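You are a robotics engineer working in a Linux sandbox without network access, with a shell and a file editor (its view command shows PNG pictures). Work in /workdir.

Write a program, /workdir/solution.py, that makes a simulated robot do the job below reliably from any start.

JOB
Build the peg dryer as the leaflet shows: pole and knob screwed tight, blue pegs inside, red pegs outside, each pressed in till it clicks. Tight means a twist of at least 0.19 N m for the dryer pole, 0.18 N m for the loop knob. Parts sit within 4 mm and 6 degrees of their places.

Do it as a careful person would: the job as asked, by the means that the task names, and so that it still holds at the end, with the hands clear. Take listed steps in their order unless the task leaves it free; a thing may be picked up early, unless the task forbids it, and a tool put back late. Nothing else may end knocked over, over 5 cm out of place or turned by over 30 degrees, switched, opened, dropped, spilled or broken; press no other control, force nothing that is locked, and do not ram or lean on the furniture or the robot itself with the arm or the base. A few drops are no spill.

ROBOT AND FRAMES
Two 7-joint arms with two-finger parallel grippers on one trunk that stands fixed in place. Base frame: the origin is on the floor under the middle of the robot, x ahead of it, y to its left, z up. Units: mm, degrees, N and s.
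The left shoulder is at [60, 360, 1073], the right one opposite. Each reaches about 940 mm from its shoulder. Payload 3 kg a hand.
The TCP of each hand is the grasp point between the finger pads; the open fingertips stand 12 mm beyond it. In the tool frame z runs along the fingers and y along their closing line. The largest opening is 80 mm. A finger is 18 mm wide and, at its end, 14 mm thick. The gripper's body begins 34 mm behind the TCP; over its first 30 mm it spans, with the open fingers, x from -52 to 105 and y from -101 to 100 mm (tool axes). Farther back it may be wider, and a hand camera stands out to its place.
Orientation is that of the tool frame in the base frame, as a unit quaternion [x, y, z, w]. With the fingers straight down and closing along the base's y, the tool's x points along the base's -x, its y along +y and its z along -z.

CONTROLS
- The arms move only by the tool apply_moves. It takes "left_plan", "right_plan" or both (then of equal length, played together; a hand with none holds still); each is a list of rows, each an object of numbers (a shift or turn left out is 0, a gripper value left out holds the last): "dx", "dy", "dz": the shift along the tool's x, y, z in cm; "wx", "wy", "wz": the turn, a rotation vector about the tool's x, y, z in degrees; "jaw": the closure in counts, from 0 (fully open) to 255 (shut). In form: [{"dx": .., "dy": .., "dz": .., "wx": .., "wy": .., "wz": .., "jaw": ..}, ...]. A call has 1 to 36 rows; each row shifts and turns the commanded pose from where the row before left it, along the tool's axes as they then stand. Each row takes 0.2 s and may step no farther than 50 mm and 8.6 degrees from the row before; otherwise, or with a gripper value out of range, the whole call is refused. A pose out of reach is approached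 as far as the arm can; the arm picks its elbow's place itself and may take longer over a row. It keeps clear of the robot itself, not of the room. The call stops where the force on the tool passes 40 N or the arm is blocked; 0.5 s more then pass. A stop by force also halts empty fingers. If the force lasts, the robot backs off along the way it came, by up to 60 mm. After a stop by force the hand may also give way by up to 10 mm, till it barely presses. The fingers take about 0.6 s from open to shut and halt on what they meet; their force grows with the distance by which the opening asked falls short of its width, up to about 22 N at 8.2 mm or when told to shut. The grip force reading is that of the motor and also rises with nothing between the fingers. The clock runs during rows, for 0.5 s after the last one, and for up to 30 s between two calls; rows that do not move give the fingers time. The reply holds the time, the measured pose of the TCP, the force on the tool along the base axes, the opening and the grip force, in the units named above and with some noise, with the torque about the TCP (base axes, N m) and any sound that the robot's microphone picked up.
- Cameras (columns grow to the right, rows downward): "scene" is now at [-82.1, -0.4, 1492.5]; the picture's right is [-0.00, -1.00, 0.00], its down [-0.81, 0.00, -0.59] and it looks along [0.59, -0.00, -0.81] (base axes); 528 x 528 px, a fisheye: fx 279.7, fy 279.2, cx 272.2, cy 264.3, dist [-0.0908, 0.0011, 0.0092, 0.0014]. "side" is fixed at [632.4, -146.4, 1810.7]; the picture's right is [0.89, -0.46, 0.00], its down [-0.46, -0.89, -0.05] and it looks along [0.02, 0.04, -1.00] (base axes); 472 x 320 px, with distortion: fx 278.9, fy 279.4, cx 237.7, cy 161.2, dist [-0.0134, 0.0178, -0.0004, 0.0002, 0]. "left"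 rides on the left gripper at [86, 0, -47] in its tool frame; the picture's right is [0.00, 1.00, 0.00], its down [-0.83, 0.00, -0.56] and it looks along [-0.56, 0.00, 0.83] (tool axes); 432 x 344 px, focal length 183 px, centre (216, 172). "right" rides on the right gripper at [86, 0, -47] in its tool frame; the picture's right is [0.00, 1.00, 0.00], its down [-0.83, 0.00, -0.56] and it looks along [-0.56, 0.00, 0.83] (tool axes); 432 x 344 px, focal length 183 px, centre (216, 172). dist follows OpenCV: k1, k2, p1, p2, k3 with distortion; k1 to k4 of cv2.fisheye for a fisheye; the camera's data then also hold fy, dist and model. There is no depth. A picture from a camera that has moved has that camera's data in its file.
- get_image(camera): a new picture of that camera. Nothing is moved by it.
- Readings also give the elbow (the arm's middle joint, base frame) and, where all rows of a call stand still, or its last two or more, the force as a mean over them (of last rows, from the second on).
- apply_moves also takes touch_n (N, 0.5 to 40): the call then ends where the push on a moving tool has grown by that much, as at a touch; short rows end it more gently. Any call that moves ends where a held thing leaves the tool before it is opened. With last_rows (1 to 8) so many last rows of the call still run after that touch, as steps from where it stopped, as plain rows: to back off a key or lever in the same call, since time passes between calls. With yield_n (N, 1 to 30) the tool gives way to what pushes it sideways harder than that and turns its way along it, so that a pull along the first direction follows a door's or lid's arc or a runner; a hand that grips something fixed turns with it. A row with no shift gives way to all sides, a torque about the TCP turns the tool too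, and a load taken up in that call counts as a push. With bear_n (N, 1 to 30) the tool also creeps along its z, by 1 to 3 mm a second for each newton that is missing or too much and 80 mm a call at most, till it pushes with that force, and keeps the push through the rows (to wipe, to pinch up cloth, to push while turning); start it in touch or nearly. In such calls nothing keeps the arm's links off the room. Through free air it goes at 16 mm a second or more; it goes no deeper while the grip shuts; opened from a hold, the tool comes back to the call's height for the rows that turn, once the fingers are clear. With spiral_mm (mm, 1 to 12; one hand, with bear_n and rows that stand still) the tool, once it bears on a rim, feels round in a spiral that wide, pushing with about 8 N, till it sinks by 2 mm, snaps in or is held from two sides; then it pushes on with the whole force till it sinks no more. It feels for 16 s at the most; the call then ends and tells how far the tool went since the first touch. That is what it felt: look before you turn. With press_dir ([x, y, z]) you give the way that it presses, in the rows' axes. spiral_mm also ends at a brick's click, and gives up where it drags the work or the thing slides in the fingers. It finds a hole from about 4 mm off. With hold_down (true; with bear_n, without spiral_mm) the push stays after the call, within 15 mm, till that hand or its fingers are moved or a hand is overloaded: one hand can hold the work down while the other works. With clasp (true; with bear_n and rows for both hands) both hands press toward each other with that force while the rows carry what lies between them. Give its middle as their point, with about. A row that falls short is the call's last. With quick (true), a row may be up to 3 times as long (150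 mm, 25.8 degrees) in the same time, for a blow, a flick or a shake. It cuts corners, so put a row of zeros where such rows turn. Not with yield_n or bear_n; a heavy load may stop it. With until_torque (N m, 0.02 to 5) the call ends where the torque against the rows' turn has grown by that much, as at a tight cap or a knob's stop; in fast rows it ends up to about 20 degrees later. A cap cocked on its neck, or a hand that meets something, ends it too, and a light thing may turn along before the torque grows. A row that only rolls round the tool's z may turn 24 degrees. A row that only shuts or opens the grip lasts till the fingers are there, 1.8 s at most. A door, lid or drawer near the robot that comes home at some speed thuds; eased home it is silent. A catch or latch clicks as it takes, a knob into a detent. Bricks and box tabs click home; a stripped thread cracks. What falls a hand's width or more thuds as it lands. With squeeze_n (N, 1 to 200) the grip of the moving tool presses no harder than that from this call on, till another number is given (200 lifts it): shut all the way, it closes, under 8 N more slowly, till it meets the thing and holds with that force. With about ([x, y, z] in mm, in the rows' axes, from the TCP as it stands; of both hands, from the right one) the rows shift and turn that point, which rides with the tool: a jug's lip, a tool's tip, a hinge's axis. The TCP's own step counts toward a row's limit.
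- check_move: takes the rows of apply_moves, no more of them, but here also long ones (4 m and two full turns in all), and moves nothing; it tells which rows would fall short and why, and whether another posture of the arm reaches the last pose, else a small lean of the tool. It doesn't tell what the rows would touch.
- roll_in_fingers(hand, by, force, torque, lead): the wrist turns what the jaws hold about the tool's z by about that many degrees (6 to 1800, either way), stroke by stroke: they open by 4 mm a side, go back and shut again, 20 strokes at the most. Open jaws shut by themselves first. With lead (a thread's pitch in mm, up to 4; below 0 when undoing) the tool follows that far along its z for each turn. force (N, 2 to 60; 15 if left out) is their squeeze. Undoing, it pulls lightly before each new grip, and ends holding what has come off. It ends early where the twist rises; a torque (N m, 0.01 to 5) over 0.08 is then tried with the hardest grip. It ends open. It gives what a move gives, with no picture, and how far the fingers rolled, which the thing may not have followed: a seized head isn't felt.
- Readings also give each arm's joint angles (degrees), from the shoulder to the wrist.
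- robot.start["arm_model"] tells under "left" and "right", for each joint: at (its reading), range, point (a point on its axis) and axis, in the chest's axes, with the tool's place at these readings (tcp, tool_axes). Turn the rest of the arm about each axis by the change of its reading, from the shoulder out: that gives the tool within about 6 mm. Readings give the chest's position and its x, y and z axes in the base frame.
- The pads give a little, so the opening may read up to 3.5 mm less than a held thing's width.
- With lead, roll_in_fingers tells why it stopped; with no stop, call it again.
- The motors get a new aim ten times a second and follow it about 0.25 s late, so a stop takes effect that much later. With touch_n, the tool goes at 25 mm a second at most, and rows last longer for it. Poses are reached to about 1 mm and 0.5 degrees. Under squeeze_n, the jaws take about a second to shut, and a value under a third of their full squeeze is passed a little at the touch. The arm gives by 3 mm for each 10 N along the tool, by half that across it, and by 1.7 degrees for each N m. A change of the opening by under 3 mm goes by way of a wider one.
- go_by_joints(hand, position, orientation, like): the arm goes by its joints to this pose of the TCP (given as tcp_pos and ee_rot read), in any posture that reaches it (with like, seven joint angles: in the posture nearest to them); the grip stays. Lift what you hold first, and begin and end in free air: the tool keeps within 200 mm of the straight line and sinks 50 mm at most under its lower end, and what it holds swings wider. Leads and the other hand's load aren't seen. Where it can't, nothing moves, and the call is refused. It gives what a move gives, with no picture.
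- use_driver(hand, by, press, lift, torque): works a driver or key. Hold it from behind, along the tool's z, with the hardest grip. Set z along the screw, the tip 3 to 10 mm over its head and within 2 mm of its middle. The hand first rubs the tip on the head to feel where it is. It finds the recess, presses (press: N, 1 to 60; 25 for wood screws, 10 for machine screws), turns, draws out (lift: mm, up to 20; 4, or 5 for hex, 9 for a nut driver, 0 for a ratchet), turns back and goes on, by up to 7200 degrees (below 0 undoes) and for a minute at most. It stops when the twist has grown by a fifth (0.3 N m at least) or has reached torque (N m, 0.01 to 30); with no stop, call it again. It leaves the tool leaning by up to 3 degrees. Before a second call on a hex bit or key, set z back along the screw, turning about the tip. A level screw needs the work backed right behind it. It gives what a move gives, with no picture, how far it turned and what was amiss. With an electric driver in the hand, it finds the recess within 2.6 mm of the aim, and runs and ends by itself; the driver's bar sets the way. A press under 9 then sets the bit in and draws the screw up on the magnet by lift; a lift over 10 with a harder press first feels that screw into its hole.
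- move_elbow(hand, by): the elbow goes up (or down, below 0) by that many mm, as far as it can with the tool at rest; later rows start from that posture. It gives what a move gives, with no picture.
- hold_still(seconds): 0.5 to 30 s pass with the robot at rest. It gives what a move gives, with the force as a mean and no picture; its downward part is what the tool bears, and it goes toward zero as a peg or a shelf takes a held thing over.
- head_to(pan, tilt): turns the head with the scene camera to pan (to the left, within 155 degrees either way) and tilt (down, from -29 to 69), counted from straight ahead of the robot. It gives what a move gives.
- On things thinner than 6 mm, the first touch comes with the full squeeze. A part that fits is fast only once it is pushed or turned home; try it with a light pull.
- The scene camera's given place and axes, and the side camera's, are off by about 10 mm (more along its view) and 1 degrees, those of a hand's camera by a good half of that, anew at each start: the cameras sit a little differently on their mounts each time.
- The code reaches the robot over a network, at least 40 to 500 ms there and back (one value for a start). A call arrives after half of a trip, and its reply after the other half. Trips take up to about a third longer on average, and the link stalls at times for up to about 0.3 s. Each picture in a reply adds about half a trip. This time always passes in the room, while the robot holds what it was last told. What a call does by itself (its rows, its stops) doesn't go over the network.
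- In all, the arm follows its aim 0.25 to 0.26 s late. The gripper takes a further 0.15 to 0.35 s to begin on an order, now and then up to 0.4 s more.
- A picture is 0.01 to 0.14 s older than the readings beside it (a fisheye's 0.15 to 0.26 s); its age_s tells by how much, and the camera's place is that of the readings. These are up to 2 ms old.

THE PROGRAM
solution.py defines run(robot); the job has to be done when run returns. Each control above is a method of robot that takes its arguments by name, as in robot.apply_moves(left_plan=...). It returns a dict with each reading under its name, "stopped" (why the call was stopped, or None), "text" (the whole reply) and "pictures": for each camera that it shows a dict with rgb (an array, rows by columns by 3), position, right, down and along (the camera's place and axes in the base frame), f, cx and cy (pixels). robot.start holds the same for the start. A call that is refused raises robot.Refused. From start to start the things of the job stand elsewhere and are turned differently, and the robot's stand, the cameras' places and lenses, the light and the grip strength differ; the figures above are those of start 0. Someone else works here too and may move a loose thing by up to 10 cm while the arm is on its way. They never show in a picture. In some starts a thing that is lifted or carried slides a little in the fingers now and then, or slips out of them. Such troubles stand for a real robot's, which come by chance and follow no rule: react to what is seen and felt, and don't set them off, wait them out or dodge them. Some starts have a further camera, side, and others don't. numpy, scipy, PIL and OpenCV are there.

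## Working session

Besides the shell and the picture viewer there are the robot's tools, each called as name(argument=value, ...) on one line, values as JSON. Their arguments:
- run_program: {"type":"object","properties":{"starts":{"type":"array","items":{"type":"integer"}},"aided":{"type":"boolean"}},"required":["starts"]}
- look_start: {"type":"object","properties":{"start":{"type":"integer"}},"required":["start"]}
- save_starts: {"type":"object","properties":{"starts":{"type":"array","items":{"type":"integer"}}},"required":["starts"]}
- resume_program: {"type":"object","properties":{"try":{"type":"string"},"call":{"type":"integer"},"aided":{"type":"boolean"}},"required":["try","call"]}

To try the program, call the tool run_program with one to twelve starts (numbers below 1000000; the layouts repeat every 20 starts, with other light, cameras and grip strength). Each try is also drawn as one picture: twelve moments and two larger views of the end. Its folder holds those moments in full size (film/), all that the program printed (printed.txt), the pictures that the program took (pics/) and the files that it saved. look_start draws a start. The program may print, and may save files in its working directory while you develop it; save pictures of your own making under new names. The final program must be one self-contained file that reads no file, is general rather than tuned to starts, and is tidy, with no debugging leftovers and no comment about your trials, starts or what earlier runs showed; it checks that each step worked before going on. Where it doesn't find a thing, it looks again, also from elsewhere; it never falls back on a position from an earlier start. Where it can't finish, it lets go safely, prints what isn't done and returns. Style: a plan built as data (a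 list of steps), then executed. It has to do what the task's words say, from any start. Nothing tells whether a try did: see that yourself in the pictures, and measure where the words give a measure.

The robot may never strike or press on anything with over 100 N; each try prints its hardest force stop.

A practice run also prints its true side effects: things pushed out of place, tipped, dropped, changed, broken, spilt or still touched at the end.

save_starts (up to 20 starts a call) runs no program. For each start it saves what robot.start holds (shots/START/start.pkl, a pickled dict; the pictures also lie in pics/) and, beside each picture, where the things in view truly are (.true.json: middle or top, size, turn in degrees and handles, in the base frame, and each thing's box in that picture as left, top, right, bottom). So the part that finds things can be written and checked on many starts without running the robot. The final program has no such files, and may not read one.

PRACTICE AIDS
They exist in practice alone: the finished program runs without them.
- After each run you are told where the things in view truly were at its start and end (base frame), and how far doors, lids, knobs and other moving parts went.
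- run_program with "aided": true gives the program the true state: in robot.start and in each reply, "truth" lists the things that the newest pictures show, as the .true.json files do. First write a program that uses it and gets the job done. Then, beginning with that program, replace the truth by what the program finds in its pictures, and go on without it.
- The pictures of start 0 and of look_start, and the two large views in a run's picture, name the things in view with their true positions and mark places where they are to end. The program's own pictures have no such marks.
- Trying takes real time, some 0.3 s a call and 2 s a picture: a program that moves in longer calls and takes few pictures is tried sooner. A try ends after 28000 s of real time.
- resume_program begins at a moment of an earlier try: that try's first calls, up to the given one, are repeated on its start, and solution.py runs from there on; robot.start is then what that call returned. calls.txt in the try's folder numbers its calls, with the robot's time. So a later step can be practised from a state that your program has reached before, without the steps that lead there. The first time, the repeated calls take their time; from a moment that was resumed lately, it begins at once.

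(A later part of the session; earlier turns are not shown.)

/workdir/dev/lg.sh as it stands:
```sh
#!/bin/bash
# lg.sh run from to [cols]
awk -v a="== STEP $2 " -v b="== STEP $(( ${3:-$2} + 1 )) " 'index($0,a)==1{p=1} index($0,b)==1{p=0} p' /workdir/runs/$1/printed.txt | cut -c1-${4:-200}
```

View /workdir/runs/018_start2/film.png

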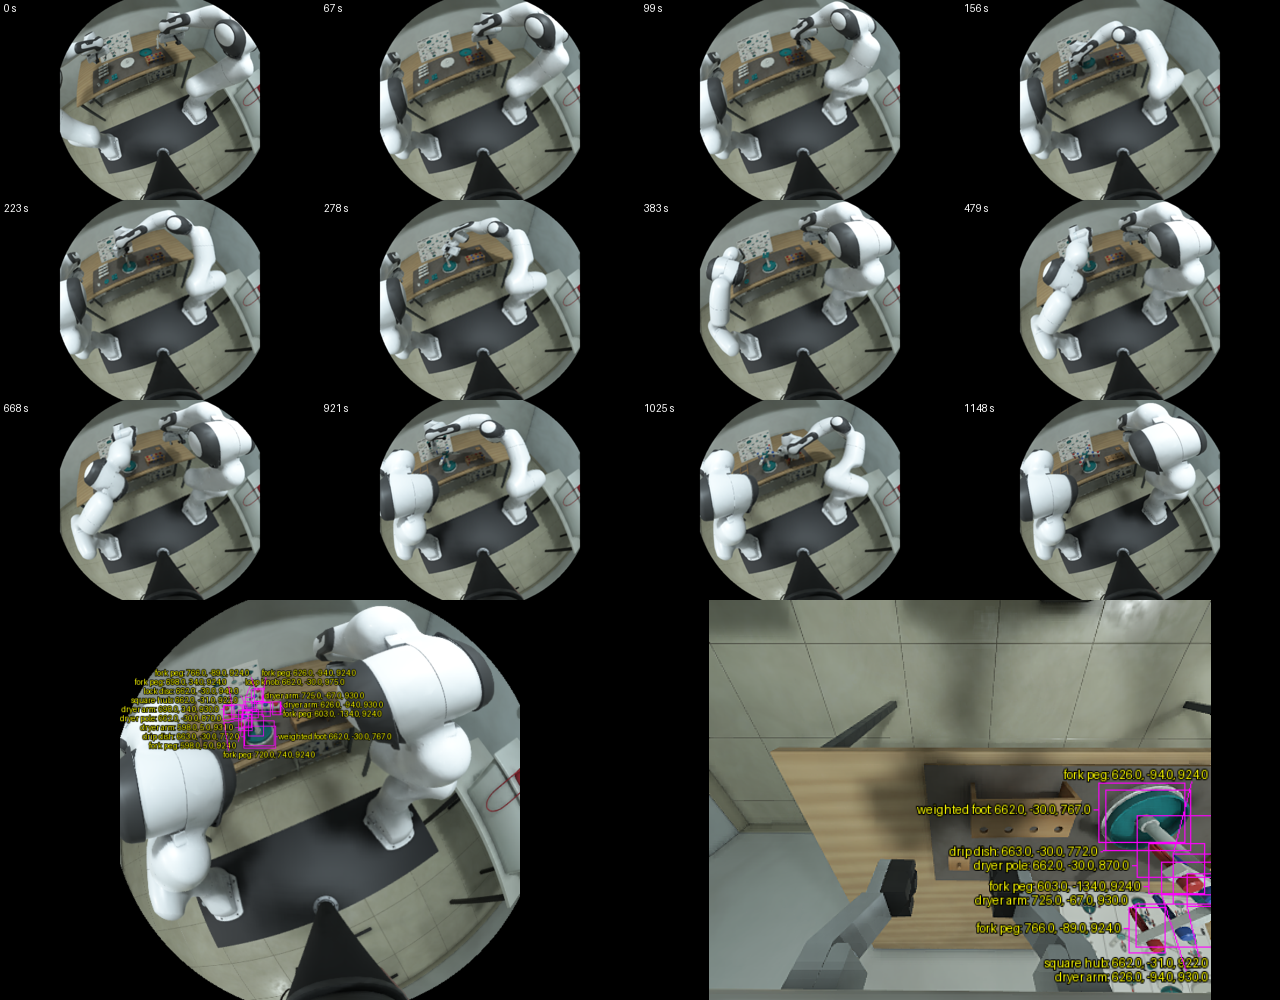

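```bash
cd /workdir && dev/lg.sh 018_start5 18 18 210 | grep -v dryer; dev/lg.sh 018_start5 22 22 210 | grep -v dryer
```

```text
== STEP 18 press in the blue peg on arm 3 (call 532, t 1000, cpu 86)
  #533 t1006 R13 [631.5, -322.6, 883.0] yaw -45 tilt 0.4 F [0.1, -0.3, 0.7] T [0.02, 0.04, -0.01] w 33.7 q7 11.8 
  #534 look right
    locate blue peg moved 0.31 score 1.00 {'blue': 0.94} [ 630.72 -322.44  756.51   -0.  ] (est-true [ 0.7 -0.4 -0.5] tilt 0)
  #535 t1010 R15 [632.1, -323.4, 823.2] yaw -45 tilt 0.3 F [1.7, -2.1, 2.3] T [0.01, -0.02, -0.01] w 33.7 q7 9.2 
  #536 look right
    locate blue peg moved 0.08 score 0.99 {'blue': 0.83} [ 630.77 -322.39  756.46   -0.  ] (est-true [ 0.8 -0.4 -0.5] tilt 0)
  #537 t1012 R2 [630.4, -321.7, 823.1] yaw -45 tilt 0.3 F [0.6, -1.3, 3.0] T [-0.04, -0.02, -0.03] w 33.6 q7 9.3 
  #538 t1014 R2 [630.4, -321.7, 823.1] yaw -45 tilt 0.3 F [0.5, -0.8, 2.5] T [-0.04, -0.05, 0.0] w 33.6 q7 9.3 
  #539 t1015 R2 [630.4, -321.7, 823.1] yaw -45 tilt 0.3 F [1.2, -1.2, 3.2] T [-0.04, -0.02, 0.0] w 33.6 q7 9.3 
  #540 t1016 R1 TOUCH [629.8, -321.3, 823.3] yaw -45 tilt 0.3 F [-1.3, 1.0, 1.6] T [-0.06, 0.03, -0.03] w 30.6 q7 9.2 >> stopped in row 1 (right hand): the force on the tool passed its limit at 40 N (the readin
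press in the blue peg on arm 3: stopped in row 1 (right hand): the force on the tool passed its limit at 40 N (the readings are from after the stop); the commanded pose is now the measured one
  #541 t1018 R1 [629.9, -321.5, 823.3] yaw -45 tilt 0.3 F [-0.6, -0.3, -0.2] T [0.0, 0.0, 0.01] w 45.0 q7 9.3 
  #542 t1020 R3 [629.2, -321.2, 853.9] yaw -45 tilt 0.3 F [-0.4, 0.0, -0.3] T [0.03, 0.02, 0.03] w 45.0 q7 10.6 
  #543 t1021 R3 [629.2, -320.6, 885.2] yaw -45 tilt 0.3 F [-0.4, -0.1, 0.4] T [0.0, 0.01, 0.02] w 33.7 q7 12.0 
  #544 look right
    locate blue peg moved 0.65 score 1.00 {'blue': 0.92} [ 630.75 -321.75  756.46   -0.  ] (est-true [-0.3  0.3 -0.5] tilt 0)
  #545 t1026 R16 [630.5, -323.0, 824.0] yaw -45 tilt 0.3 F [-0.3, -0.4, -0.1] T [-0.02, 0.01, -0.02] w 33.7 q7 9.2 
  #546 look right
    locate blue peg moved 0.21 score 0.98 {'blue': 0.9} [ 630.56 -321.82  756.4    -0.  ] (est-true [-0.4  0.2 -0.6] tilt 0)
  #547 t1028 R1 [630.6, -323.0, 824.3] yaw -45 tilt 0.2 F [-0.7, 0.8, 3.0] T [0.04, -0.02, 0.01] w 18.8 q7 9.1 
  #548 t1032 R11 [628.9, -322.9, 898.0] yaw -45 tilt 0.3 F [-0.1, 0.1, -1.0] T [0.0, 0.01, 0.01] w 18.8 q7 12.3 
  #549 look right
    load scan 0.83 [-1.  0.  0.] {'blue': 0.86}  hold-anchor [-0.17 -0.   -0.18  0.56  0.68 -0.  ] (est-true [ 0.   0.3 -0.6] tilt 1) 0.4s
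  #550 t1038 R17 [702.1, 26.0, 1040.8] yaw 15 tilt 0.8 F [0.5, 0.3, -0.6] T [0.0, 0.0, -0.01] w 18.8 q7 -2.3 
  #551 look right
    load scan 0.84 [-2.   1.   1.5] {'blue': 0.91}  hold-anchor [-0.14 -0.02 -0.14  0.39  0.67 -0.  ] (est-true [-0.8 -0.2 -1. ] tilt 1) 0.3s
  #552 t1041 R7 [702.3, 26.1, 1016.1] yaw 15 tilt 0.8 F [-0.3, -0.4, 0.5] T [-0.02, -0.01, 0.02] w 18.8 q7 -3.1 
  #553 look right
    load scan 0.79 [-1.  0.  0.] {'blue': 0.9}  hold-anchor [-0.08  0.03 -0.14  0.53  0.58  0.  ] (est-true [-0.5 -0.1 -0.8] tilt 1) 0.4s
  #554 t1044 R2 [702.1, 27.2, 1015.0] yaw 15 tilt 0.8 F [-0.3, -0.6, 1.1] T [0.0, 0.02, -0.03] w 18.8 q7 -3.1 
  #555 t1046 R2 [700.6, 27.2, 1016.0] yaw 15 tilt 0.8 F [0.1, -1.0, -1.3] T [0.0, 0.0, 0.03] w 18.8 q7 -3.1 
  #556 t1051 R21 TOUCH [701.4, 28.3, 958.1] yaw 15 tilt 0.8 F [-0.2, -0.7, 1.1] T [-0.03, 0.0, 0.02] w 18.8 q7 -4.7 >> heard: snap
    lowered blue peg on arm 3 off [ 0.87  0.59 -0.29] in tool [-0.99  0.34]
  #557 t1052 R1 [700.9, 29.1, 957.9] yaw 15 tilt 0.8 F [-0.3, 0.2, -1.1] T [0.01, 0.02, -0.01] w 33.9 q7 -4.6 
  #558 t1054 R6 [699.8, 26.5, 1017.8] yaw 15 tilt 0.8 F [0.2, -0.5, -0.3] T [-0.02, 0.02, 0.03] w 33.9 q7 -3.4 
  #559 look right
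    seated blue peg on arm 3 True score 0.84 [0.  0.  0.5 0.  0.  0. ] (est-true [-0.4 -0.6 -0.5] tilt 0)
done: press in the blue peg on arm 3
== STEP 22 press in the red peg on arm 3 (call 617, t 1173, cpu 101)
  #618 t1179 R14 [667.9, -307.2, 887.4] yaw -60 tilt 14.8 F [0.1, -0.1, -1.0] T [-0.02, -0.04, 0.0] w 34.0 q7 33.5 
  #619 look right
    locate red peg moved 0.86 score 1.00 {'red ': 0.88} [ 675.23 -321.62  756.43   -0.  ] (est-true [ 0.2 -0.6 -0.6] tilt 0)
  #620 t1184 R16 [676.1, -323.0, 825.1] yaw -60 tilt 14.8 F [0.3, 0.3, 1.4] T [0.01, 0.02, 0.01] w 34.0 q7 31.1 >> the right forearm leant on something, up to 6 N
  #621 look right
    search red peg 0.0s []
press in the red peg on arm 3: the red peg is no longer where it was
  #622 t1186 R1 [675.6, -323.1, 825.1] yaw -60 tilt 14.8 F [1.0, 1.5, 1.3] T [0.0, 0.07, -0.02] w 47.9 q7 31.1 >> the right forearm leant on something, up to 6 N
  #623 t1187 R3 [670.7, -316.0, 854.4] yaw -60 tilt 14.8 F [0.0, 1.2, 0.0] T [-0.03, 0.01, -0.03] w 48.0 q7 32.0 >> the right forearm leant on something, up to 6 N
  #624 t1189 R4 [668.8, -353.6, 882.9] yaw -60 tilt 14.8 F [0.4, 0.0, 0.5] T [0.01, -0.03, 0.02] w 33.9 q7 28.4 
  #625 look right
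    locate red peg moved 0.96 score 1.00 {'red ': 0.91} [ 676.2  -366.97  756.45   -0.  ] (est-true [ 0.2 -1.  -0.5] tilt 0)
  #626 t1194 R15 [676.7, -367.7, 825.2] yaw -60 tilt 14.8 F [0.0, -0.4, 3.0] T [-0.02, 0.02, -0.01] w 34.1 q7 26.1 
  #627 look right
    locate red peg moved 0.46 score 0.66 {'red ': 0.97} [ 676.43 -367.36  756.41   -0.  ] (est-true [ 0.4 -1.4 -0.6] tilt 0)
  #628 t1196 R1 [676.6, -367.6, 825.3] yaw -60 tilt 14.8 F [-0.7, 1.3, -0.2] T [0.01, 0.0, -0.02] w 19.1 q7 26.1 
  #629 t1199 R11 [676.6, -368.0, 898.4] yaw -60 tilt 14.8 F [-0.6, -0.2, -0.3] T [0.03, -0.02, -0.02] w 19.1 q7 27.7 
  #630 look right
    load scan 0.88 [-3.  2.  0.] {'red ': 0.66}  hold-anchor [ 0.01  0.03 -0.19 -0.41  0.2   0.11] (est-true [ 0.6 -0.6 -0.2] tilt 1) 0.4s
  #631 t1205 R17 [723.7, 69.4, 1038.5] yaw -30 tilt 14.9 F [0.1, -0.3, -0.5] T [0.0, 0.0, 0.03] w 19.1 q7 48.5 
  #632 look right
    load scan 0.85 [-2.   1.   1.5] {'red ': 0.66}  hold-anchor [ 0.09  0.04 -0.24 -0.66  0.94  0.18] (est-true [ 0.9  0.1 -0.5] tilt 0) 0.4s
  #633 t1209 R7 [724.0, 67.6, 1017.5] yaw -30 tilt 15.9 F [-0.3, 0.2, 0.0] T [0.02, -0.02, 0.0] w 19.1 q7 48.4 
  #634 look right
    load scan 0.86 [-2.   1.   1.5] {'red ': 0.66}  hold-anchor [ 0.03 -0.01 -0.23 -0.57  0.87  0.15] (est-true [ 0.6 -0.2 -0.1] tilt 1) 0.4s
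  #635 t1212 R2 [724.1, 67.7, 1016.5] yaw -30 tilt 15.9 F [-0.6, 0.5, 0.5] T [0.02, 0.01, 0.03] w 19.1 q7 47.8 
  #636 t1214 R2 [722.7, 68.3, 1016.7] yaw -30 tilt 15.9 F [0.4, 0.1, -0.7] T [0.04, 0.03, -0.01] w 19.1 q7 47.8 
  #637 t1215 R2 [722.7, 68.2, 1016.6] yaw -30 tilt 15.9 F [-0.6, -0.7, -0.4] T [0.02, 0.0, 0.0] w 19.1 q7 47.8 
  #638 t1220 R21 TOUCH [723.1, 67.0, 970.6] yaw -30 tilt 15.9 F [0.5, 0.3, 2.2] T [0.0, 0.02, 0.0] w 19.1 q7 46.9 
  #639 t1221 R2 [723.7, 65.5, 972.2] yaw -30 tilt 15.9 F [0.6, -0.2, 1.4] T [0.03, 0.0, 0.05] w 19.1 q7 46.8 
  #640 t1222 R2 [723.6, 65.6, 972.2] yaw -30 tilt 15.9 F [0.7, 0.2, -0.6] T [-0.01, -0.02, -0.06] w 19.1 q7 46.8 
  #641 t1224 R2 [723.6, 65.6, 972.3] yaw -30 tilt 15.9 F [-0.7, 0.7, 0.7] T [-0.02, -0.01, -0.01] w 19.1 q7 46.8 
  #642 t1225 R6 TOUCH [723.1, 67.0, 969.5] yaw -30 tilt 15.9 F [-1.2, 0.6, -0.2] T [0.02, -0.02, 0.0] w 19.1 q7 46.9 
  #643 t1226 R2 [722.0, 68.0, 971.7] yaw -30 tilt 16.0 F [0.5, -0.6, -0.5] T [-0.03, -0.04, 0.02] w 19.1 q7 47.0 
  #644 t1228 R2 [721.7, 68.3, 971.7] yaw -30 tilt 15.9 F [-0.2, 0.1, -0.3] T [-0.03, -0.01, -0.03] w 19.1 q7 47.0 
  #645 t1229 R2 [721.7, 68.3, 971.7] yaw -30 tilt 15.9 F [0.7, 0.3, 0.3] T [0.01, 0.02, 0.03] w 19.1 q7 47.0 
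  #646 t1231 R6 TOUCH [722.5, 68.0, 959.0] yaw -30 tilt 15.9 F [0.6, -0.6, 2.4] T [0.04, 0.03, -0.02] w 19.1 q7 47.0 
    lowered red peg on arm 3 off [-0.45  0.26 -0.8 ] in tool [0.72 0.01]
  #647 t1234 R10 TOUCH [722.7, 68.4, 959.0] yaw -30 tilt 15.9 F [0.2, 0.5, 1.4] T [0.0, 0.02, -0.03] w 19.1 q7 47.0 
  #648 t1237 R10 [722.9, 68.8, 958.3] yaw -30 tilt 15.9 F [-1.9, -0.1, 14.4] T [-0.01, 0.08, -0.1] w 19.1 q7 47.0 
press in the red peg on arm 3: the red peg on arm 3 did not click
  #649 t1239 R4 [722.6, 67.7, 979.4] yaw -30 tilt 15.8 F [0.5, 0.9, -0.1] T [-0.05, 0.0, 0.01] w 19.1 q7 47.0 
  #650 t1243 R13 [723.4, 67.6, 1040.9] yaw 45 tilt 15.7 F [-0.1, -0.1, 0.8] T [-0.03, -0.03, -0.02] w 19.1 q7 -34.5 
  #651 look right
    load scan 0.88 [0. 0. 0.] {'red ': 0.69}  hold-anchor [ 0.08  0.02 -0.24 -0.31  0.96  0.09] (est-true [ 0.   0.9 -0.8] tilt 0) 0.6s
  #652 t1247 R7 [720.9, 69.1, 1017.6] yaw 46 tilt 15.7 F [0.2, -0.1, -0.3] T [0.03, -0.01, 0.01] w 19.1 q7 -36.5 
  #653 look right
    load scan 0.88 [-3.  2.  3.] {'red ': 0.7}  hold-anchor [ 0.05  0.03 -0.23 -0.31  0.8   0.08] (est-true [ 0.8  0.6 -0.2] tilt 0) 0.5s
  #654 t1250 R2 [722.1, 69.3, 1015.3] yaw 46 tilt 15.7 F [-0.6, -0.3, -0.6] T [-0.02, 0.0, 0.0] w 19.1 q7 -36.5 
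  #655 t1251 R2 [721.9, 69.4, 1015.4] yaw 46 tilt 15.7 F [0.2, -0.4, -0.3] T [0.01, -0.02, 0.02] w 19.1 q7 -36.5 
  #656 t1252 R2 [721.9, 69.3, 1016.4] yaw 46 tilt 15.7 F [-0.6, 1.4, 0.0] T [0.03, -0.04, 0.02] w 19.1 q7 -36.5 
  #657 t1257 R21 TOUCH [721.9, 68.8, 969.6] yaw 46 tilt 15.7 F [0.1, 0.5, -0.1] T [-0.04, 0.01, 0.0] w 19.1 q7 -38.4 
  #658 t1258 R2 [721.7, 69.2, 971.3] yaw 46 tilt 15.7 F [-0.3, -0.6, -0.9] T [-0.02, 0.02, 0.0] w 19.1 q7 -38.3 
  #659 t1261 R6 TOUCH [721.8, 69.8, 958.8] yaw 46 tilt 15.6 F [0.0, 0.9, 2.4] T [0.01, 0.08, 0.02] w 19.1 q7 -38.7 >> heard: snap
    lowered red peg on arm 3 off [ 0.47  0.94 -0.26] in tool [-0.9   0.31]
  #660 t1262 R1 [720.7, 69.5, 957.6] yaw 46 tilt 15.6 F [0.1, -0.4, -0.1] T [0.01, -0.03, -0.03] w 34.0 q7 -38.8 
  #661 t1264 R7 [709.2, 58.3, 1016.5] yaw 46 tilt 15.6 F [-0.8, 0.3, 0.2] T [-0.01, 0.0, 0.0] w 34.0 q7 -38.6 
  #662 look right
    seated red peg on arm 3 True score 0.87 [0. 0. 1. 0. 0. 0.] (est-true [-0.3 -0.9 -1. ] tilt 0)
done: press in the red peg on arm 3
```

```bash
cd /workdir && grep -h -E "load scan" runs/018*/printed.txt | cut -c1-170 | awk 'length>0' | grep -n SLID; echo; grep -h -E "lowered" runs/018*/printed.txt | cut -c1-100 | sort | awk '{$1="";print}' | paste - - | column -t -s$'\t'
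```

```text
69:    load scan 0.83 [4. 1. 0.] {'dish': 0.71} SLID hold-anchor [ 0.  0. -0. -0. -0. -0.] (est-true [-0.1 -0.6  0.1] tilt 0) 0.3s
75:    load scan 0.75 [-6.  7.  3.] {'pole': 0.65} SLID hold-anchor [ 0.  0.  0.  0. -0.  0.] (est-true [1.5 0.8 2.3] tilt 1) 0.3s
77:    load scan 0.74 [ 1.  1. -3.] {'pole': 0.69} SLID hold-anchor [ 0.  0.  0. -0. -0. -0.] (est-true [-0.1 -0.5  1.8] tilt 2) 0.3s
82:    load scan 0.93 [-1.  0.  3.] {'arm': 0.96} SLID hold-anchor [0. 0. 0. 0. 0. 0.] (est-true [ 0.4 -0.4 -1.1] tilt 2) 0.3s
97:    load scan 0.78 [ 1. -2.  3.] {'knob': 0.53} SLID hold-anchor [-0. -0.  0.  0.  0.  0.] (est-true [-0.2  2.9  3.3] tilt 0) 0.2s
100:    load scan 0.87 [-3.  1.  0.] {'dish': 0.8} SLID hold-anchor [-0. -0.  0. -0.  0. -0.] (est-true [-0.3 -0.4 -0.2] tilt 0) 0.4s
bash: column: command not found
```

```bash
cd /workdir && dev/lg.sh 018_start5 13 14 130 | grep -v dryer | sed -e 's/tilt //; s/\[//g; s/\]//g; s/,//g' | awk '{printf "%s\n",$0}' | head -190 | cut -c1-112
```

```text
== STEP 13 screw the knob on (call 308 t 613 cpu 69)
  #309 t618 L14 630.6 316.1 821.5 yaw -89 0.2 F -0.1 0.1 0.0 T 0.0 0.0 -0.03 w 50.2 q7 -120.2 
  #310 look left
    locate knob moved 0.29 score 1.00 {'knob': 0.96} 625.19 314.83 748.38  92.76 (est-true -0.8 -0.2 -0.2 0)
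  #311 t622 L15 626.5 314.7 762.6 yaw -88 0.2 F -0.2 0.4 0.1 T -0.01 -0.01 0.02 w 50.2 q7 -122.0 
  #312 look left
    locate knob moved 0.32 score 0.98 {'knob': 0.82} 625.39 315.07 748.43  90.71 (est-true -0.6  0.1 -0.1 0)
  #313 t625 L1 626.5 314.6 762.6 yaw -88 0.2 F -1.1 0.1 0.6 T -0.01 -0.01 -0.03 w 29.6 q7 -122.0 
  #314 t627 L8 625.6 316.2 792.9 yaw -88 0.2 F -0.4 0.5 1.1 T -0.02 0.03 -0.03 w 29.6 q7 -120.7 
  #315 look left
    load scan 0.69 -1.   0.  -1.5 {'knob': 0.67}  hold-anchor -0.17  0.07 -0.45  0.16 -0.13  0.19 (est-true -0.3
  #316 t634 L23 659.2 -33.9 1008.2 yaw 59 0.2 F 1.3 -0.2 -0.4 T 0.01 0.03 0.0 w 29.6 q7 66.4 
  #317 look left
    load scan 0.81  0. -1.  0. {'knob': 0.7}  hold-anchor -0.08  0.14 -0.46  0.15 -0.34  0.13 (est-true -0.3 -0.
  #318 t638 L7 659.9 -31.3 987.6 yaw 59 0.4 F -0.5 0.9 0.7 T -0.02 0.01 0.0 w 29.6 q7 65.3 
  #319 look left
    load scan 0.84  1.  -1.   1.5 {'knob': 0.67}  hold-anchor -0.12  0.14 -0.58  0.09 -0.22  0.06 (est-true -0.5
  #320 t641 L2 659.9 -31.4 984.5 yaw 59 0.4 F -0.2 1.0 -0.7 T 0.03 0.01 -0.02 w 29.6 q7 65.3 
  #321 t642 L2 659.9 -31.4 984.6 yaw 59 0.4 F -0.9 -0.4 0.1 T 0.01 -0.01 -0.02 w 29.6 q7 65.3 
  #322 t644 L2 659.9 -31.4 984.6 yaw 59 0.4 F -0.4 -0.3 0.1 T 0.0 -0.01 0.03 w 29.6 q7 65.3 
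  #323 t646 L8 TOUCH 660.5 -32.2 974.3 yaw 59 0.3 F 0.1 -0.8 1.3 T 0.03 0.0 -0.03 w 29.6 q7 65.2 
    lowered knob off -0.04 -0.36  7.24 in tool  0.36 -0.14
  #324 t654 L36 659.7 -32.4 973.4 yaw 149 0.4 F 1.0 0.1 -3.4 T 0.15 0.03 -0.07 w 29.6 q7 -193.3 
  #325 t656 L7 TOUCH 659.6 -32.4 973.4 yaw 149 0.6 F 3.1 0.5 -1.0 T 0.16 -0.03 -0.04 w 29.6 q7 -193.2 
  #326 t657 L1 659.6 -32.4 973.4 yaw 149 0.6 F 3.1 1.1 -0.4 T 0.18 -0.06 -0.07 w 29.6 q7 -193.2 
  #327 t658 L1 658.2 -32.1 973.6 yaw 149 0.3 F 0.0 0.1 -0.6 T 0.0 -0.01 -0.05 w 46.5 q7 -193.3 
  #328 t662 L14 659.2 -30.9 973.5 yaw 67 0.1 F 0.3 0.1 -0.9 T -0.03 0.02 -0.03 w 46.5 q7 72.1 
  #329 t663 L2 658.9 -31.7 975.3 yaw 66 0.3 F -0.1 0.7 -0.1 T 0.0 -0.02 -0.02 w 46.5 q7 71.6 
  #330 t664 L2 660.0 -32.1 974.9 yaw 66 0.3 F 0.3 -0.3 0.6 T 0.03 -0.01 0.01 w 46.5 q7 71.8 
  #331 t667 L1 660.2 -32.2 975.1 yaw 66 0.3 F 0.9 -0.8 0.4 T 0.03 -0.01 0.02 w 29.1 q7 71.8 
  #332 t670 L15 659.8 -32.3 974.0 yaw 136 0.2 F -0.6 -1.0 0.1 T -0.03 0.02 0.05 w 29.1 q7 -206.1 
  #333 t672 L1 659.8 -32.3 974.0 yaw 136 0.1 F -0.1 -0.2 -0.3 T 0.04 0.01 -0.01 w 46.5 q7 -206.1 
  #334 t676 L15 660.2 -32.8 973.5 yaw 67 0.1 F 0.3 0.4 0.0 T 0.03 0.0 0.0 w 46.5 q7 72.1 
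  #335 t677 L2 659.8 -31.9 973.7 yaw 66 0.0 F 0.9 -0.3 0.2 T 0.02 0.03 0.03 w 46.5 q7 71.5 
  #336 t679 L1 660.3 -32.0 973.6 yaw 66 0.1 F 0.5 -0.3 -0.1 T 0.02 0.01 0.02 w 28.5 q7 71.6 
  #337 t683 L15 660.2 -32.6 972.8 yaw 136 0.2 F -1.9 0.9 1.6 T 0.04 -0.02 -0.02 w 28.5 q7 -205.7 
  #338 t685 L1 660.6 -32.8 971.5 yaw 136 0.2 F -0.1 -0.2 0.1 T -0.01 0.01 0.04 w 45.5 q7 -205.7 
  #339 t688 L15 659.8 -34.1 972.4 yaw 67 0.3 F 0.1 -0.1 0.3 T 0.02 -0.01 -0.01 w 45.5 q7 72.5 
  #340 t690 L2 660.5 -32.6 972.6 yaw 66 0.3 F -0.2 0.5 0.3 T 0.0 -0.01 -0.01 w 45.5 q7 71.8 
  #341 t692 L1 660.6 -32.6 973.5 yaw 66 0.3 F -0.3 -0.3 -0.5 T 0.0 0.0 0.05 w 29.3 q7 71.8 
  #342 t696 L15 660.7 -32.5 972.5 yaw 136 0.0 F -2.8 -1.2 3.6 T -0.01 0.02 0.01 w 29.3 q7 -206.4 
  #343 t698 L1 660.6 -32.3 972.4 yaw 136 0.1 F 0.6 0.0 -0.2 T 0.01 0.0 0.0 w 46.6 q7 -206.6 
  #344 t702 L15 660.4 -32.3 971.7 yaw 67 0.3 F 0.3 -0.1 -0.6 T 0.0 0.03 -0.02 w 46.6 q7 71.9 
  #345 t703 L2 659.7 -32.2 971.7 yaw 66 0.3 F -0.8 -0.4 0.4 T 0.0 0.02 0.0 w 46.6 q7 71.4 
  #346 t705 L1 660.1 -32.4 971.7 yaw 66 0.3 F 2.3 -0.8 0.0 T -0.01 0.04 0.0 w 28.5 q7 71.4 
  #347 t709 L15 660.3 -32.3 970.7 yaw 136 0.3 F -0.9 0.1 1.5 T 0.0 0.02 0.01 w 28.5 q7 -206.4 
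  #348 t710 L1 660.9 -31.4 970.3 yaw 136 0.1 F 1.0 0.5 0.2 T -0.04 0.02 -0.01 w 45.6 q7 -206.5 
  #349 t714 L15 660.3 -31.8 969.8 yaw 67 0.1 F 0.3 0.6 0.5 T 0.04 0.02 0.0 w 45.6 q7 71.7 
  #350 t716 L2 660.4 -31.8 969.8 yaw 66 0.1 F -0.1 0.0 -0.3 T 0.02 -0.03 -0.01 w 45.6 q7 71.5 
  #351 t717 L2 660.4 -31.8 969.8 yaw 66 0.1 F -0.5 -0.1 -0.1 T -0.06 -0.01 0.01 w 45.6 q7 71.5 
  #352 t718 L2 660.5 -31.8 970.8 yaw 66 0.1 F 0.2 -0.2 0.7 T -0.01 0.0 0.0 w 45.6 q7 71.5 
  #353 t720 L1 660.7 -31.9 970.7 yaw 66 0.1 F 0.4 0.3 0.4 T 0.02 0.02 0.02 w 29.6 q7 71.5 
  #354 t724 L15 659.8 -32.3 969.8 yaw 136 0.1 F -0.2 0.1 3.3 T -0.08 0.02 0.01 w 29.6 q7 -206.6 
  #355 t726 L1 659.9 -32.2 968.6 yaw 136 0.1 F -0.2 0.5 -0.9 T 0.04 0.01 0.0 w 46.4 q7 -206.6 
  #356 t730 L15 661.1 -31.8 968.3 yaw 67 0.2 F 0.2 -0.7 -0.6 T 0.0 -0.01 -0.01 w 46.4 q7 71.7 
  #357 t731 L2 661.2 -31.8 969.0 yaw 66 0.2 F -0.4 -0.6 -0.1 T 0.0 -0.02 0.02 w 46.4 q7 71.3 
  #358 t732 L2 660.3 -32.0 969.2 yaw 66 0.2 F -0.4 0.0 -0.4 T 0.01 0.02 -0.01 w 46.4 q7 71.3 
  #359 t734 L1 660.3 -32.0 969.1 yaw 66 0.2 F -0.1 -0.6 0.2 T 0.0 0.01 -0.03 w 28.7 q7 71.3 
  #360 t739 L15 659.8 -32.2 968.2 yaw 136 0.1 F 0.7 0.1 -0.5 T 0.0 0.02 -0.05 w 28.7 q7 -207.3 
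  #361 t740 L1 659.8 -32.2 968.3 yaw 136 0.1 F 0.0 0.4 -0.3 T 0.0 -0.03 0.0 w 45.7 q7 -207.2 
  #362 t744 L15 659.1 -32.5 968.9 yaw 67 0.1 F -0.1 0.3 -1.0 T 0.0 0.0 -0.01 w 45.7 q7 71.8 
  #363 t746 L2 660.1 -32.3 969.2 yaw 66 0.1 F 0.4 0.8 -0.5 T -0.01 -0.02 0.0 w 45.7 q7 71.3 
  #364 t748 L1 660.3 -32.3 969.2 yaw 66 0.1 F 0.6 0.0 0.2 T 0.05 0.01 0.0 w 29.5 q7 71.4 
  #365 t751 L15 TOUCH 660.3 -32.7 968.5 yaw -71 0.2 F -0.1 0.6 -0.2 T -0.02 0.03 0.02 w 29.5 q7 -62.1 >> stopped
  #366 t752 L1 660.2 -32.7 968.5 yaw -71 0.2 F -0.4 -0.2 -0.4 T -0.01 -0.02 0.01 w 50.4 q7 -62.1 
  #367 t755 L6 660.0 -34.3 1028.4 yaw -71 0.2 F 0.3 0.2 -0.1 T 0.01 0.0 0.02 w 50.4 q7 -60.2 
  #368 look left
    seated knob True score 0.70   0.   0.   0.   0.   0. -10. (est-true  0.7 -0.1 -0.1 0)
done: screw the knob on
== STEP 14 tighten the knob (call 368 t 755 cpu 74)
  #369 t758 L4 661.0 -30.9 1028.3 yaw -60 0.8 F 0.5 -0.1 0.2 T -0.02 -0.01 0.0 w 52.5 q7 -50.3 
  #370 t762 L12 660.3 -31.4 968.7 yaw -60 0.8 F -0.2 0.3 0.6 T -0.02 -0.01 0.03 w 52.5 q7 -52.1 
  #371 t763 L2 660.4 -31.4 968.8 yaw -60 0.8 F 0.0 -0.3 -0.3 T -0.03 0.0 0.01 w 52.5 q7 -52.1 
  #372 t764 L2 659.3 -31.7 969.0 yaw -60 0.8 F -0.1 -0.3 -0.6 T 0.01 0.03 0.0 w 52.5 q7 -52.0 
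  #373 t766 L2 660.2 -32.3 969.1 yaw -60 0.8 F -0.3 -0.4 0.5 T -0.02 -0.01 0.0 w 52.5 q7 -51.9 
  #374 t767 L1 660.2 -32.2 969.1 yaw -60 0.8 F -0.2 -0.1 0.5 T 0.01 -0.01 0.0 w 52.5 q7 -51.9 
  #375 t768 L1 660.2 -32.2 969.1 yaw -60 0.8 F -1.0 -0.2 0.7 T -0.03 0.0 0.0 w 52.5 q7 -51.9 
  #376 t769 L1 660.2 -32.2 969.1 yaw -60 0.8 F 0.2 -0.1 -0.4 T 0.02 0.0 -0.02 w 52.5 q7 -51.9 
  #377 t770 L1 660.2 -32.2 969.1 yaw -60 0.8 F 0.1 -0.1 -0.4 T 0.01 -0.03 -0.04 w 52.5 q7 -51.9 
  #378 t772 L1 660.2 -32.2 969.1 yaw -60 0.8 F 1.3 -0.8 -0.7 T 0.02 -0.03 -0.01 w 29.4 q7 -51.9 
  #379 t773 L1 660.5 -32.1 969.1 yaw -67 0.9 F -3.7 -1.4 2.9 T 0.0 0.02 0.04 w 29.4 q7 -58.4 
  #380 t774 L1 660.7 -32.2 969.0 yaw -74 0.7 F -5.1 1.6 3.7 T 0.03 0.07 0.07 w 29.4 q7 -65.2 
  #381 t775 L1 660.7 -32.2 969.0 yaw -81 0.5 F -3.1 1.1 2.9 T 0.04 0.05 0.1 w 29.4 q7 -71.6 
  #382 t776 L1 660.7 -32.0 969.0 yaw -87 0.8 F -3.1 -1.2 3.4 T 0.04 0.07 0.19 w 29.4 q7 -77.6 
  #383 t778 L1 660.7 -32.1 968.9 yaw -87 0.6 F -3.0 0.8 3.6 T -0.01 0.21 0.06 w 29.4 q7 -77.6 
  #384 t779 L1 660.7 -32.1 968.9 yaw -87 0.6 F -3.0 0.3 2.8 T 0.01 0.17 0.02 w 29.4 q7 -77.6 
  #385 t780 L1 660.6 -31.8 969.0 yaw -87 0.6 F -2.8 -0.4 3.0 T 0.0 0.18 0.03 w 29.4 q7 -77.6 
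  #386 t781 L1 660.5 -31.8 969.0 yaw -93 0.6 F -0.5 0.3 0.3 T -0.04 0.05 0.22 w 29.4 q7 -84.0 
  #387 t782 L1 660.5 -31.8 969.0 yaw -94 0.7 F -0.5 1.5 -0.7 T 0.01 0.03 0.18 w 29.4 q7 -84.2 
  #388 t783 L1 660.5 -31.8 969.0 yaw -94 0.7 F 0.4 0.7 0.1 T 0.04 0.04 0.09 w 29.4 q7 -84.2 
  #389 t784 L1 660.5 -31.8 969.0 yaw -94 0.7 F -1.8 0.3 -0.2 T -0.01 -0.02 0.1 w 29.4 q7 -84.3 
  #390 t786 L1 660.4 -31.7 969.0 yaw -99 0.7 F 0.9 -0.1 -0.1 T -0.02 -0.04 0.22 w 29.4 q7 -88.8 
  #391 t787 L1 660.4 -31.8 969.0 yaw -99 0.6 F 0.7 -0.5 0.4 T 0.02 -0.02 0.16 w 29.4 q7 -88.9 
  #392 t788 L1 660.4 -31.8 969.0 yaw -99 0.6 F 0.5 -0.4 0.9 T 0.0 0.0 0.13 w 29.4 q7 -89.0 
  #393 t789 L1 660.4 -31.8 969.0 yaw -99 0.6 F 0.8 1.0 0.0 T 0.0 -0.03 0.09 w 29.4 q7 -89.0 
  #394 t790 L1 660.4 -33.0 969.1 yaw -103 0.5 F -0.7 -1.1 0.4 T -0.05 0.04 0.23 w 29.5 q7 -93.3 
  #395 t791 L1 660.4 -32.9 969.1 yaw -103 0.6 F -1.6 -0.8 1.1 T 0.01 0.06 0.13 w 29.6 q7 -93.4 
  #396 t792 L1 660.4 -32.9 969.1 yaw -103 0.6 F -0.5 -2.0 0.3 T -0.01 0.01 0.11 w 29.6 q7 -93.4 
  #397 t794 L1 660.4 -32.9 969.1 yaw -103 0.6 F -0.8 -0.9 -0.4 T 0.02 0.01 0.08 w 29.6 q7 -93.5 
  #398 t795 L1 660.8 -32.2 969.0 yaw -109 0.8 F -2.8 0.9 0.1 T 0.03 0.05 0.12 w 29.6 q7 -99.1 
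  #399 t796 L1 660.2 -33.2 969.0 yaw -114 0.6 F -2.2 -2.2 -0.1 T 0.06 0.11 0.08 w 29.0 q7 -104.0 
  #400 t797 L1 660.4 -32.8 968.9 yaw -121 0.6 F 0.2 0.4 -0.3 T -0.02 0.01 0.15 w 28.6 q7 -110.1 
  #401 t798 L1 660.3 -33.0 968.9 yaw -125 0.7 F -1.2 0.4 0.9 T 0.02 0.02 0.28 w 28.5 q7 -113.7 
  #402 t799 L1 660.4 -33.0 968.9 yaw -125 0.6 F -3.2 0.3 -0.2 T -0.01 0.0 0.18 w 28.5 q7 -113.9 
  #403 t800 L1 660.4 -33.0 968.9 yaw -125 0.7 F -1.9 -0.9 0.0 T 0.02 0.0 0.17 w 28.5 q7 -114.0 
  #404 t801 L1 660.4 -33.0 968.9 yaw -125 0.7 F -1.9 -0.7 0.9 T 0.03 0.02 0.08 w 28.5 q7 -114.0 
  #405 t802 L1 661.0 -32.3 969.0 yaw -129 0.6 F -2.1 0.4 0.1 T -0.01 -0.04 0.29 w 28.5 q7 -117.7 
  #406 t804 L1 661.0 -32.3 969.0 yaw -129 0.6 F -2.1 -0.1 -0.4 T -0.01 0.01 0.16 w 28.5 q7 -117.9 
  #407 t805 L1 661.0 -32.3 969.0 yaw -129 0.6 F -2.3 0.1 -0.3 T -0.03 0.0 0.15 w 28.5 q7 -117.9 
  #408 t806 L1 661.1 -32.3 969.0 yaw -129 0.6 F -2.1 0.3 0.0 T 0.02 0.01 0.11 w 28.5 q7 -118.0 
  #409 t807 L1 661.0 -32.1 968.9 yaw -134 0.6 F 0.0 -0.3 2.9 T -0.03 -0.01 0.28 w 28.5 q7 -122.3 
  #410 t808 L1 661.0 -32.2 968.9 yaw -134 0.6 F -1.8 0.5 2.4 T 0.0 -0.02 0.18 w 28.5 q7 -122.4 
  #411 t809 L1 661.0 -32.2 968.9 yaw -134 0.6 F 0.1 0.8 3.9 T -0.01 -0.01 0.08 w 28.5 q7 -122.5 
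  #412 t810 L1 661.0 -32.2 968.9 yaw -134 0.6 F -0.2 0.1 2.5 T -0.02 -0.02 0.11 w 28.5 q7 -122.6 
  #413 t811 L1 660.6 -32.3 968.8 yaw -139 0.5 F 0.7 0.3 3.8 T -0.01 0.0 0.17 w 28.6 q7 -127.1 
  #414 t812 L1 660.9 -32.1 968.8 yaw -142 0.5 F 0.3 -0.7 1.4 T -0.07 -0.04 0.24 w 28.9 q7 -130.3 
  #415 t814 L1 661.0 -32.2 968.8 yaw -142 0.6 F -0.1 0.5 -0.8 T -0.02 0.01 0.24 w 28.8 q7 -130.5 
  #416 t815 L1 661.0 -32.2 968.8 yaw -142 0.6 F 1.0 0.7 -1.1 T -0.06 -0.01 0.13 w 28.8 q7 -130.6 
  #417 t816 L1 661.0 -32.2 968.8 yaw -142 0.6 F 0.0 0.1 0.4 T -0.05 0.0 0.11 w 28.8 q7 -130.7 
  #418 t817 L1 661.0 -32.1 968.8 yaw -146 0.7 F 0.1 0.4 3.3 T 0.04 0.03 0.37 w 29.1 q7 -133.8 
  #419 t818 L1 661.0 -32.1 968.8 yaw -146 0.6 F 0.1 0.2 2.4 T 0.04 0.03 0.28 w 28.8 q7 -134.0 
  #420 t819 L1 661.0 -32.1 968.8 yaw -146 0.6 F -0.1 0.7 3.1 T -0.03 0.02 0.17 w 28.8 q7 -134.1 
  #421 t820 L1 661.0 -32.1 968.8 yaw -146 0.6 F -0.1 -0.1 2.8 T 0.01 0.0 0.16 w 28.8 q7 -134.2 
  #422 t822 L1 660.9 -32.2 968.7 yaw -148 0.7 F -0.1 -0.4 3.0 T -0.01 0.04 0.39 w 29.3 q7 -136.1 
  #423 t823 L1 660.9 -32.2 968.7 yaw -148 0.7 F -0.2 -0.4 2.4 T 0.05 0.08 0.25 w 29.0 q7 -136.4 
  #424 t824 L1 660.9 -32.3 968.7 yaw -148 0.7 F -0.1 0.5 4.5 T 0.01 0.03 0.23 w 29.0 q7 -136.5 
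  #425 t825 L1 660.8 -32.3 968.7 yaw -149 0.6 F -0.8 0.0 2.8 T 0.03 0.05 0.16 w 29.0 q7 -136.5 
  #426 t826 L1 661.0 -32.1 968.7 yaw -150 0.4 F 0.9 0.4 1.9 T 0.04 0.09 0.32 w 29.5 q7 -138.2 
  #427 t827 L1 661.1 -32.1 968.7 yaw -150 0.5 F 0.1 -0.7 3.0 T -0.02 0.03 0.25 w 29.5 q7 -138.5 
  #428 t828 L1 661.1 -32.1 968.7 yaw -151 0.5 F -0.6 -0.4 2.7 T -0.04 -0.01 0.22 w 29.5 q7 -138.6 
  #429 t830 L1 661.1 -32.2 968.7 yaw -151 0.4 F 0.4 0.2 2.7 T 0.01 0.04 0.17 w 29.5 q7 -138.6 
  #430 t831 L1 661.8 -32.0 968.7 yaw -152 0.4 F -2.7 2.1 2.7 T 0.0 0.01 0.29 w 29.2 q7 -140.1 
  #431 t832 L1 661.8 -32.0 968.7 yaw -152 0.4 F -1.8 1.3 2.5 T -0.05 -0.01 0.29 w 29.3 q7 -140.3 
  #432 t833 L1 661.7 -31.9 968.7 yaw -153 0.6 F 0.1 0.5 3.1 T -0.05 0.01 0.2 w 29.1 q7 -140.5 
  #433 t834 L1 661.7 -31.9 968.7 yaw -153 0.5 F -0.8 1.0 3.0 T -0.06 0.03 0.18 w 29.1 q7 -140.6 
  #434 t835 L1 661.6 -31.9 968.6 yaw -154 0.6 F -1.4 1.1 2.9 T 0.02 0.05 0.31 w 29.2 q7 -142.3 
  #435 t836 L1 661.6 -32.0 968.6 yaw -155 0.6 F -0.5 0.5 1.7 T 0.02 -0.02 0.22 w 29.2 q7 -142.4 
  #436 t838 L1 661.6 -32.0 968.6 yaw -155 0.6 F -0.6 1.1 2.8 T -0.02 -0.01 0.18 w 29.2 q7 -142.5 
  #437 t839 L1 661.6 -32.0 968.6 yaw -155 0.6 F -1.1 0.2 1.4 T 0.02 0.01 0.13 w 29.2 q7 -142.6 
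  #438 t840 L1 661.1 -32.0 968.7 yaw -158 0.4 F -1.0 0.6 0.4 T 0.02 0.07 0.22 w 29.4 q7 -145.2 
  #439 t841 L1 661.2 -32.0 968.7 yaw -158 0.4 F -1.8 0.2 -0.1 T 0.01 0.01 0.15 w 29.4 q7 -145.2 
  #440 t842 L1 661.2 -32.0 968.7 yaw -158 0.5 F -1.1 -0.7 0.6 T 0.06 0.04 0.12 w 29.4 q7 -145.3 
  #441 t843 L1 661.2 -32.0 968.7 yaw -158 0.5 F -0.7 -0.3 1.1 T 0.09 0.03 0.14 w 29.4 q7 -145.3 
  #442 t844 L1 661.0 -32.1 968.7 yaw -163 0.6 F -2.4 0.8 0.9 T 0.11 0.08 0.17 w 29.4 q7 -150.0 
  #443 t845 L1 661.1 -32.0 968.7 yaw -166 0.6 F 0.3 0.0 0.7 T 0.04 0.04 0.12 w 29.1 q7 -153.4 
  #444 t846 L1 661.0 -32.4 968.8 yaw -171 0.4 F -2.2 2.0 -0.4 T -0.07 0.05 0.08 w 29.3 q7 -158.2 
  #445 t848 L1 661.4 -32.0 968.8 yaw -178 0.5 F -1.8 2.6 0.0 T 0.16 0.06 0.25 w 28.7 q7 -164.5 
  #446 t849 L1 661.4 -32.0 968.8 yaw -178 0.5 F -2.9 2.4 1.1 T 0.05 0.01 0.16 w 28.6 q7 -164.6 
  #447 t850 L1 661.4 -32.0 968.8 yaw -178 0.5 F -1.5 3.4 1.0 T 0.06 0.04 0.14 w 28.6 q7 -164.6 
  #448 t851 L1 661.4 -32.1 968.8 yaw -178 0.5 F -2.1 3.3 0.1 T 0.01 0.07 0.07 w 28.6 q7 -164.6 
  #449 t853 L1 661.4 -31.9 968.8 yaw 177 0.5 F -1.0 0.0 -0.1 T -0.01 0.01 0.24 w 28.6 q7 -168.9 
  #450 t854 L1 661.4 -31.9 968.8 yaw 177 0.5 F 0.0 0.1 -0.1 T 0.0 -0.01 0.14 w 28.6 q7 -169.0 
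  #451 t855 L1 661.4 -31.9 968.8 yaw 177 0.5 F -0.5 0.6 -0.7 T -0.02 0.03 0.16 w 28.6 q7 -169.1 
  #452 t856 L1 661.4 -31.9 968.8 yaw 177 0.5 F -1.0 0.8 -0.4 T 0.01 0.0 0.16 w 28.6 q7 -169.1 
  #453 t857 L1 662.0 -32.1 968.8 yaw 173 0.4 F -1.2 2.0 -0.5 T -0.03 -0.01 0.25 w 28.7 q7 -172.7 
  #454 t858 L1 662.0 -32.1 968.8 yaw 173 0.4 F -1.0 2.6 -0.2 T 0.0 0.01 0.21 w 28.7 q7 -172.9 
  #455 t860 L1 662.1 -32.1 968.8 yaw 173 0.4 F -0.4 2.4 -0.5 T -0.01 -0.02 0.15 w 28.7 q7 -172.9 
  #456 t861 L1 662.1 -32.2 968.8 yaw 173 0.4 F -0.6 2.5 0.0 T -0.03 0.04 0.11 w 28.7 q7 -173.0 
  #457 t862 L1 661.2 -32.2 969.0 yaw 169 0.5 F 0.6 1.4 0.0 T 0.0 -0.04 0.2 w 28.6 q7 -176.6 
  #458 t863 L1 661.2 -32.3 969.0 yaw 169 0.5 F 0.6 1.8 0.1 T -0.02 0.01 0.13 w 28.6 q7 -176.7 
  #459 t864 L1 661.2 -32.3 968.9 yaw 169 0.5 F 0.3 3.0 0.2 T -0.05 0.0 0.1 w 28.6 q7 -176.8 
  #460 t865 L1 661.2 -32.3 968.9 yaw 169 0.5 F 0.9 2.0 0.5 T -0.05 -0.01 0.07 w 28.6 q7 -176.8 
  #461 t866 L1 661.5 -32.3 968.9 yaw 164 0.4 F 0.3 2.6 -0.2 T 0.12 0.0 0.25 w 28.8 q7 -182.0 
  #462 t868 L1 661.6 -32.3 968.9 yaw 164 0.4 F -0.3 2.5 0.2 T 0.09 0.01 0.15 w 28.8 q7 -182.0 
  #463 t869 L1 661.6 -32.3 968.9 yaw 164 0.4 F -0.6 3.5 -0.1 T 0.07 -0.02 0.14 w 28.8 q7 -182.1 
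  #464 t870 L1 661.6 -32.4 968.9 yaw 164 0.4 F -0.2 2.4 -1.2 T 0.13 0.01 0.14 w 28.8 q7 -182.1 
  #465 t871 L1 662.4 -32.2 968.9 yaw 159 0.5 F 0.8 2.5 -0.7 T -0.02 -0.03 0.22 w 29.1 q7 -186.4 
  #466 t872 L1 662.5 -32.3 968.9 yaw 159 0.5 F 0.8 2.9 0.4 T 0.08 -0.01 0.18 w 29.1 q7 -186.5 
  #467 t873 L1 662.3 -32.2 968.9 yaw 159 0.5 F 2.8 1.0 0.2 T 0.06 -0.02 0.12 w 29.1 q7 -186.6 
  #468 t874 L1 662.3 -32.3 968.9 yaw 159 0.5 F 3.5 1.4 -0.1 T 0.0 0.0 0.1 w 29.1 q7 -186.6 
  #469 t876 L1 660.8 -33.9 968.9 yaw 154 0.6 F -2.8 -0.1 0.4 T 0.09 0.0 0.39 w 29.2 q7 -190.6 
  #470 t877 L1 660.8 -33.9 969.0 yaw 154 0.7 F -3.1 -1.2 -0.3 T -0.03 0.09 0.26 w 29.2 q7 -190.9 
  #471 t878 L1 660.9 -33.8 969.0 yaw 154 0.7 F -2.4 -0.7 -0.6 T -0.01 0.06 0.16 w 29.2 q7 -191.0 
  #472 t879 L1 660.9 -33.8 969.0 yaw 154 0.6 F -2.5 -0.7 -1.4 T 0.01 0.03 0.11 w 29.2 q7 -191.0 
  #473 t880 L1 661.2 -33.7 969.0 yaw 152 0.6 F -0.3 -2.4 0.5 T 0.1 0.0 0.28 w 29.1 q7 -192.8 
  #474 t882 L1 661.0 -33.7 969.0 yaw 151 0.7 F 1.3 -3.4 1.1 T 0.03 0.0 0.2 w 29.1 q7 -193.3 
  #475 t883 L1 661.0 -33.7 969.0 yaw 151 0.7 F 0.1 -2.5 2.0 T -0.02 0.03 0.16 w 29.1 q7 -193.4 
  #476 t884 L1 661.0 -33.6 969.0 yaw 151 0.7 F 1.5 -3.6 2.1 T -0.02 0.01 0.13 w 29.1 q7 -193.5 
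  #477 t885 L1 661.0 -33.4 968.9 yaw 147 0.5 F -2.0 0.4 1.7 T 0.07 -0.04 0.23 w 29.6 q7 -196.9 
  #478 t886 L1 661.0 -33.4 968.9 yaw 147 0.5 F -0.7 0.1 2.7 T 0.12 -0.05 0.16 w 29.6 q7 -197.0 
  #479 t888 L1 661.0 -33.4 968.9 yaw 147 0.5 F -0.3 -0.9 2.4 T 0.11 -0.12 0.15 w 29.6 q7 -197.0 
  #480 t889 L1 661.0 -33.4 968.9 yaw 147 0.5 F -0.8 0.3 3.8 T 0.13 -0.07 0.14 w 29.6 q7 -197.1 
  #481 t890 L1 661.0 -33.3 968.3 yaw 147 0.5 F 0.9 1.0 -0.1 T -0.02 0.0 0.02 w 52.4 q7 -197.1 
knob tightened with 0.24 N m
  #482 t891 L1 661.1 -33.3 968.4 yaw 147 0.5 F 0.3 1.2 0.3 T -0.03 -0.01 0.04 w 52.4 q7 -197.1 
  #483 t894 L7 661.2 -31.9 1027.2 yaw 147 0.5 F -1.0 0.8 -0.1 T 0.0 0.01 -0.01 w 52.4 q7 -195.8 
done: tighten the knob
```

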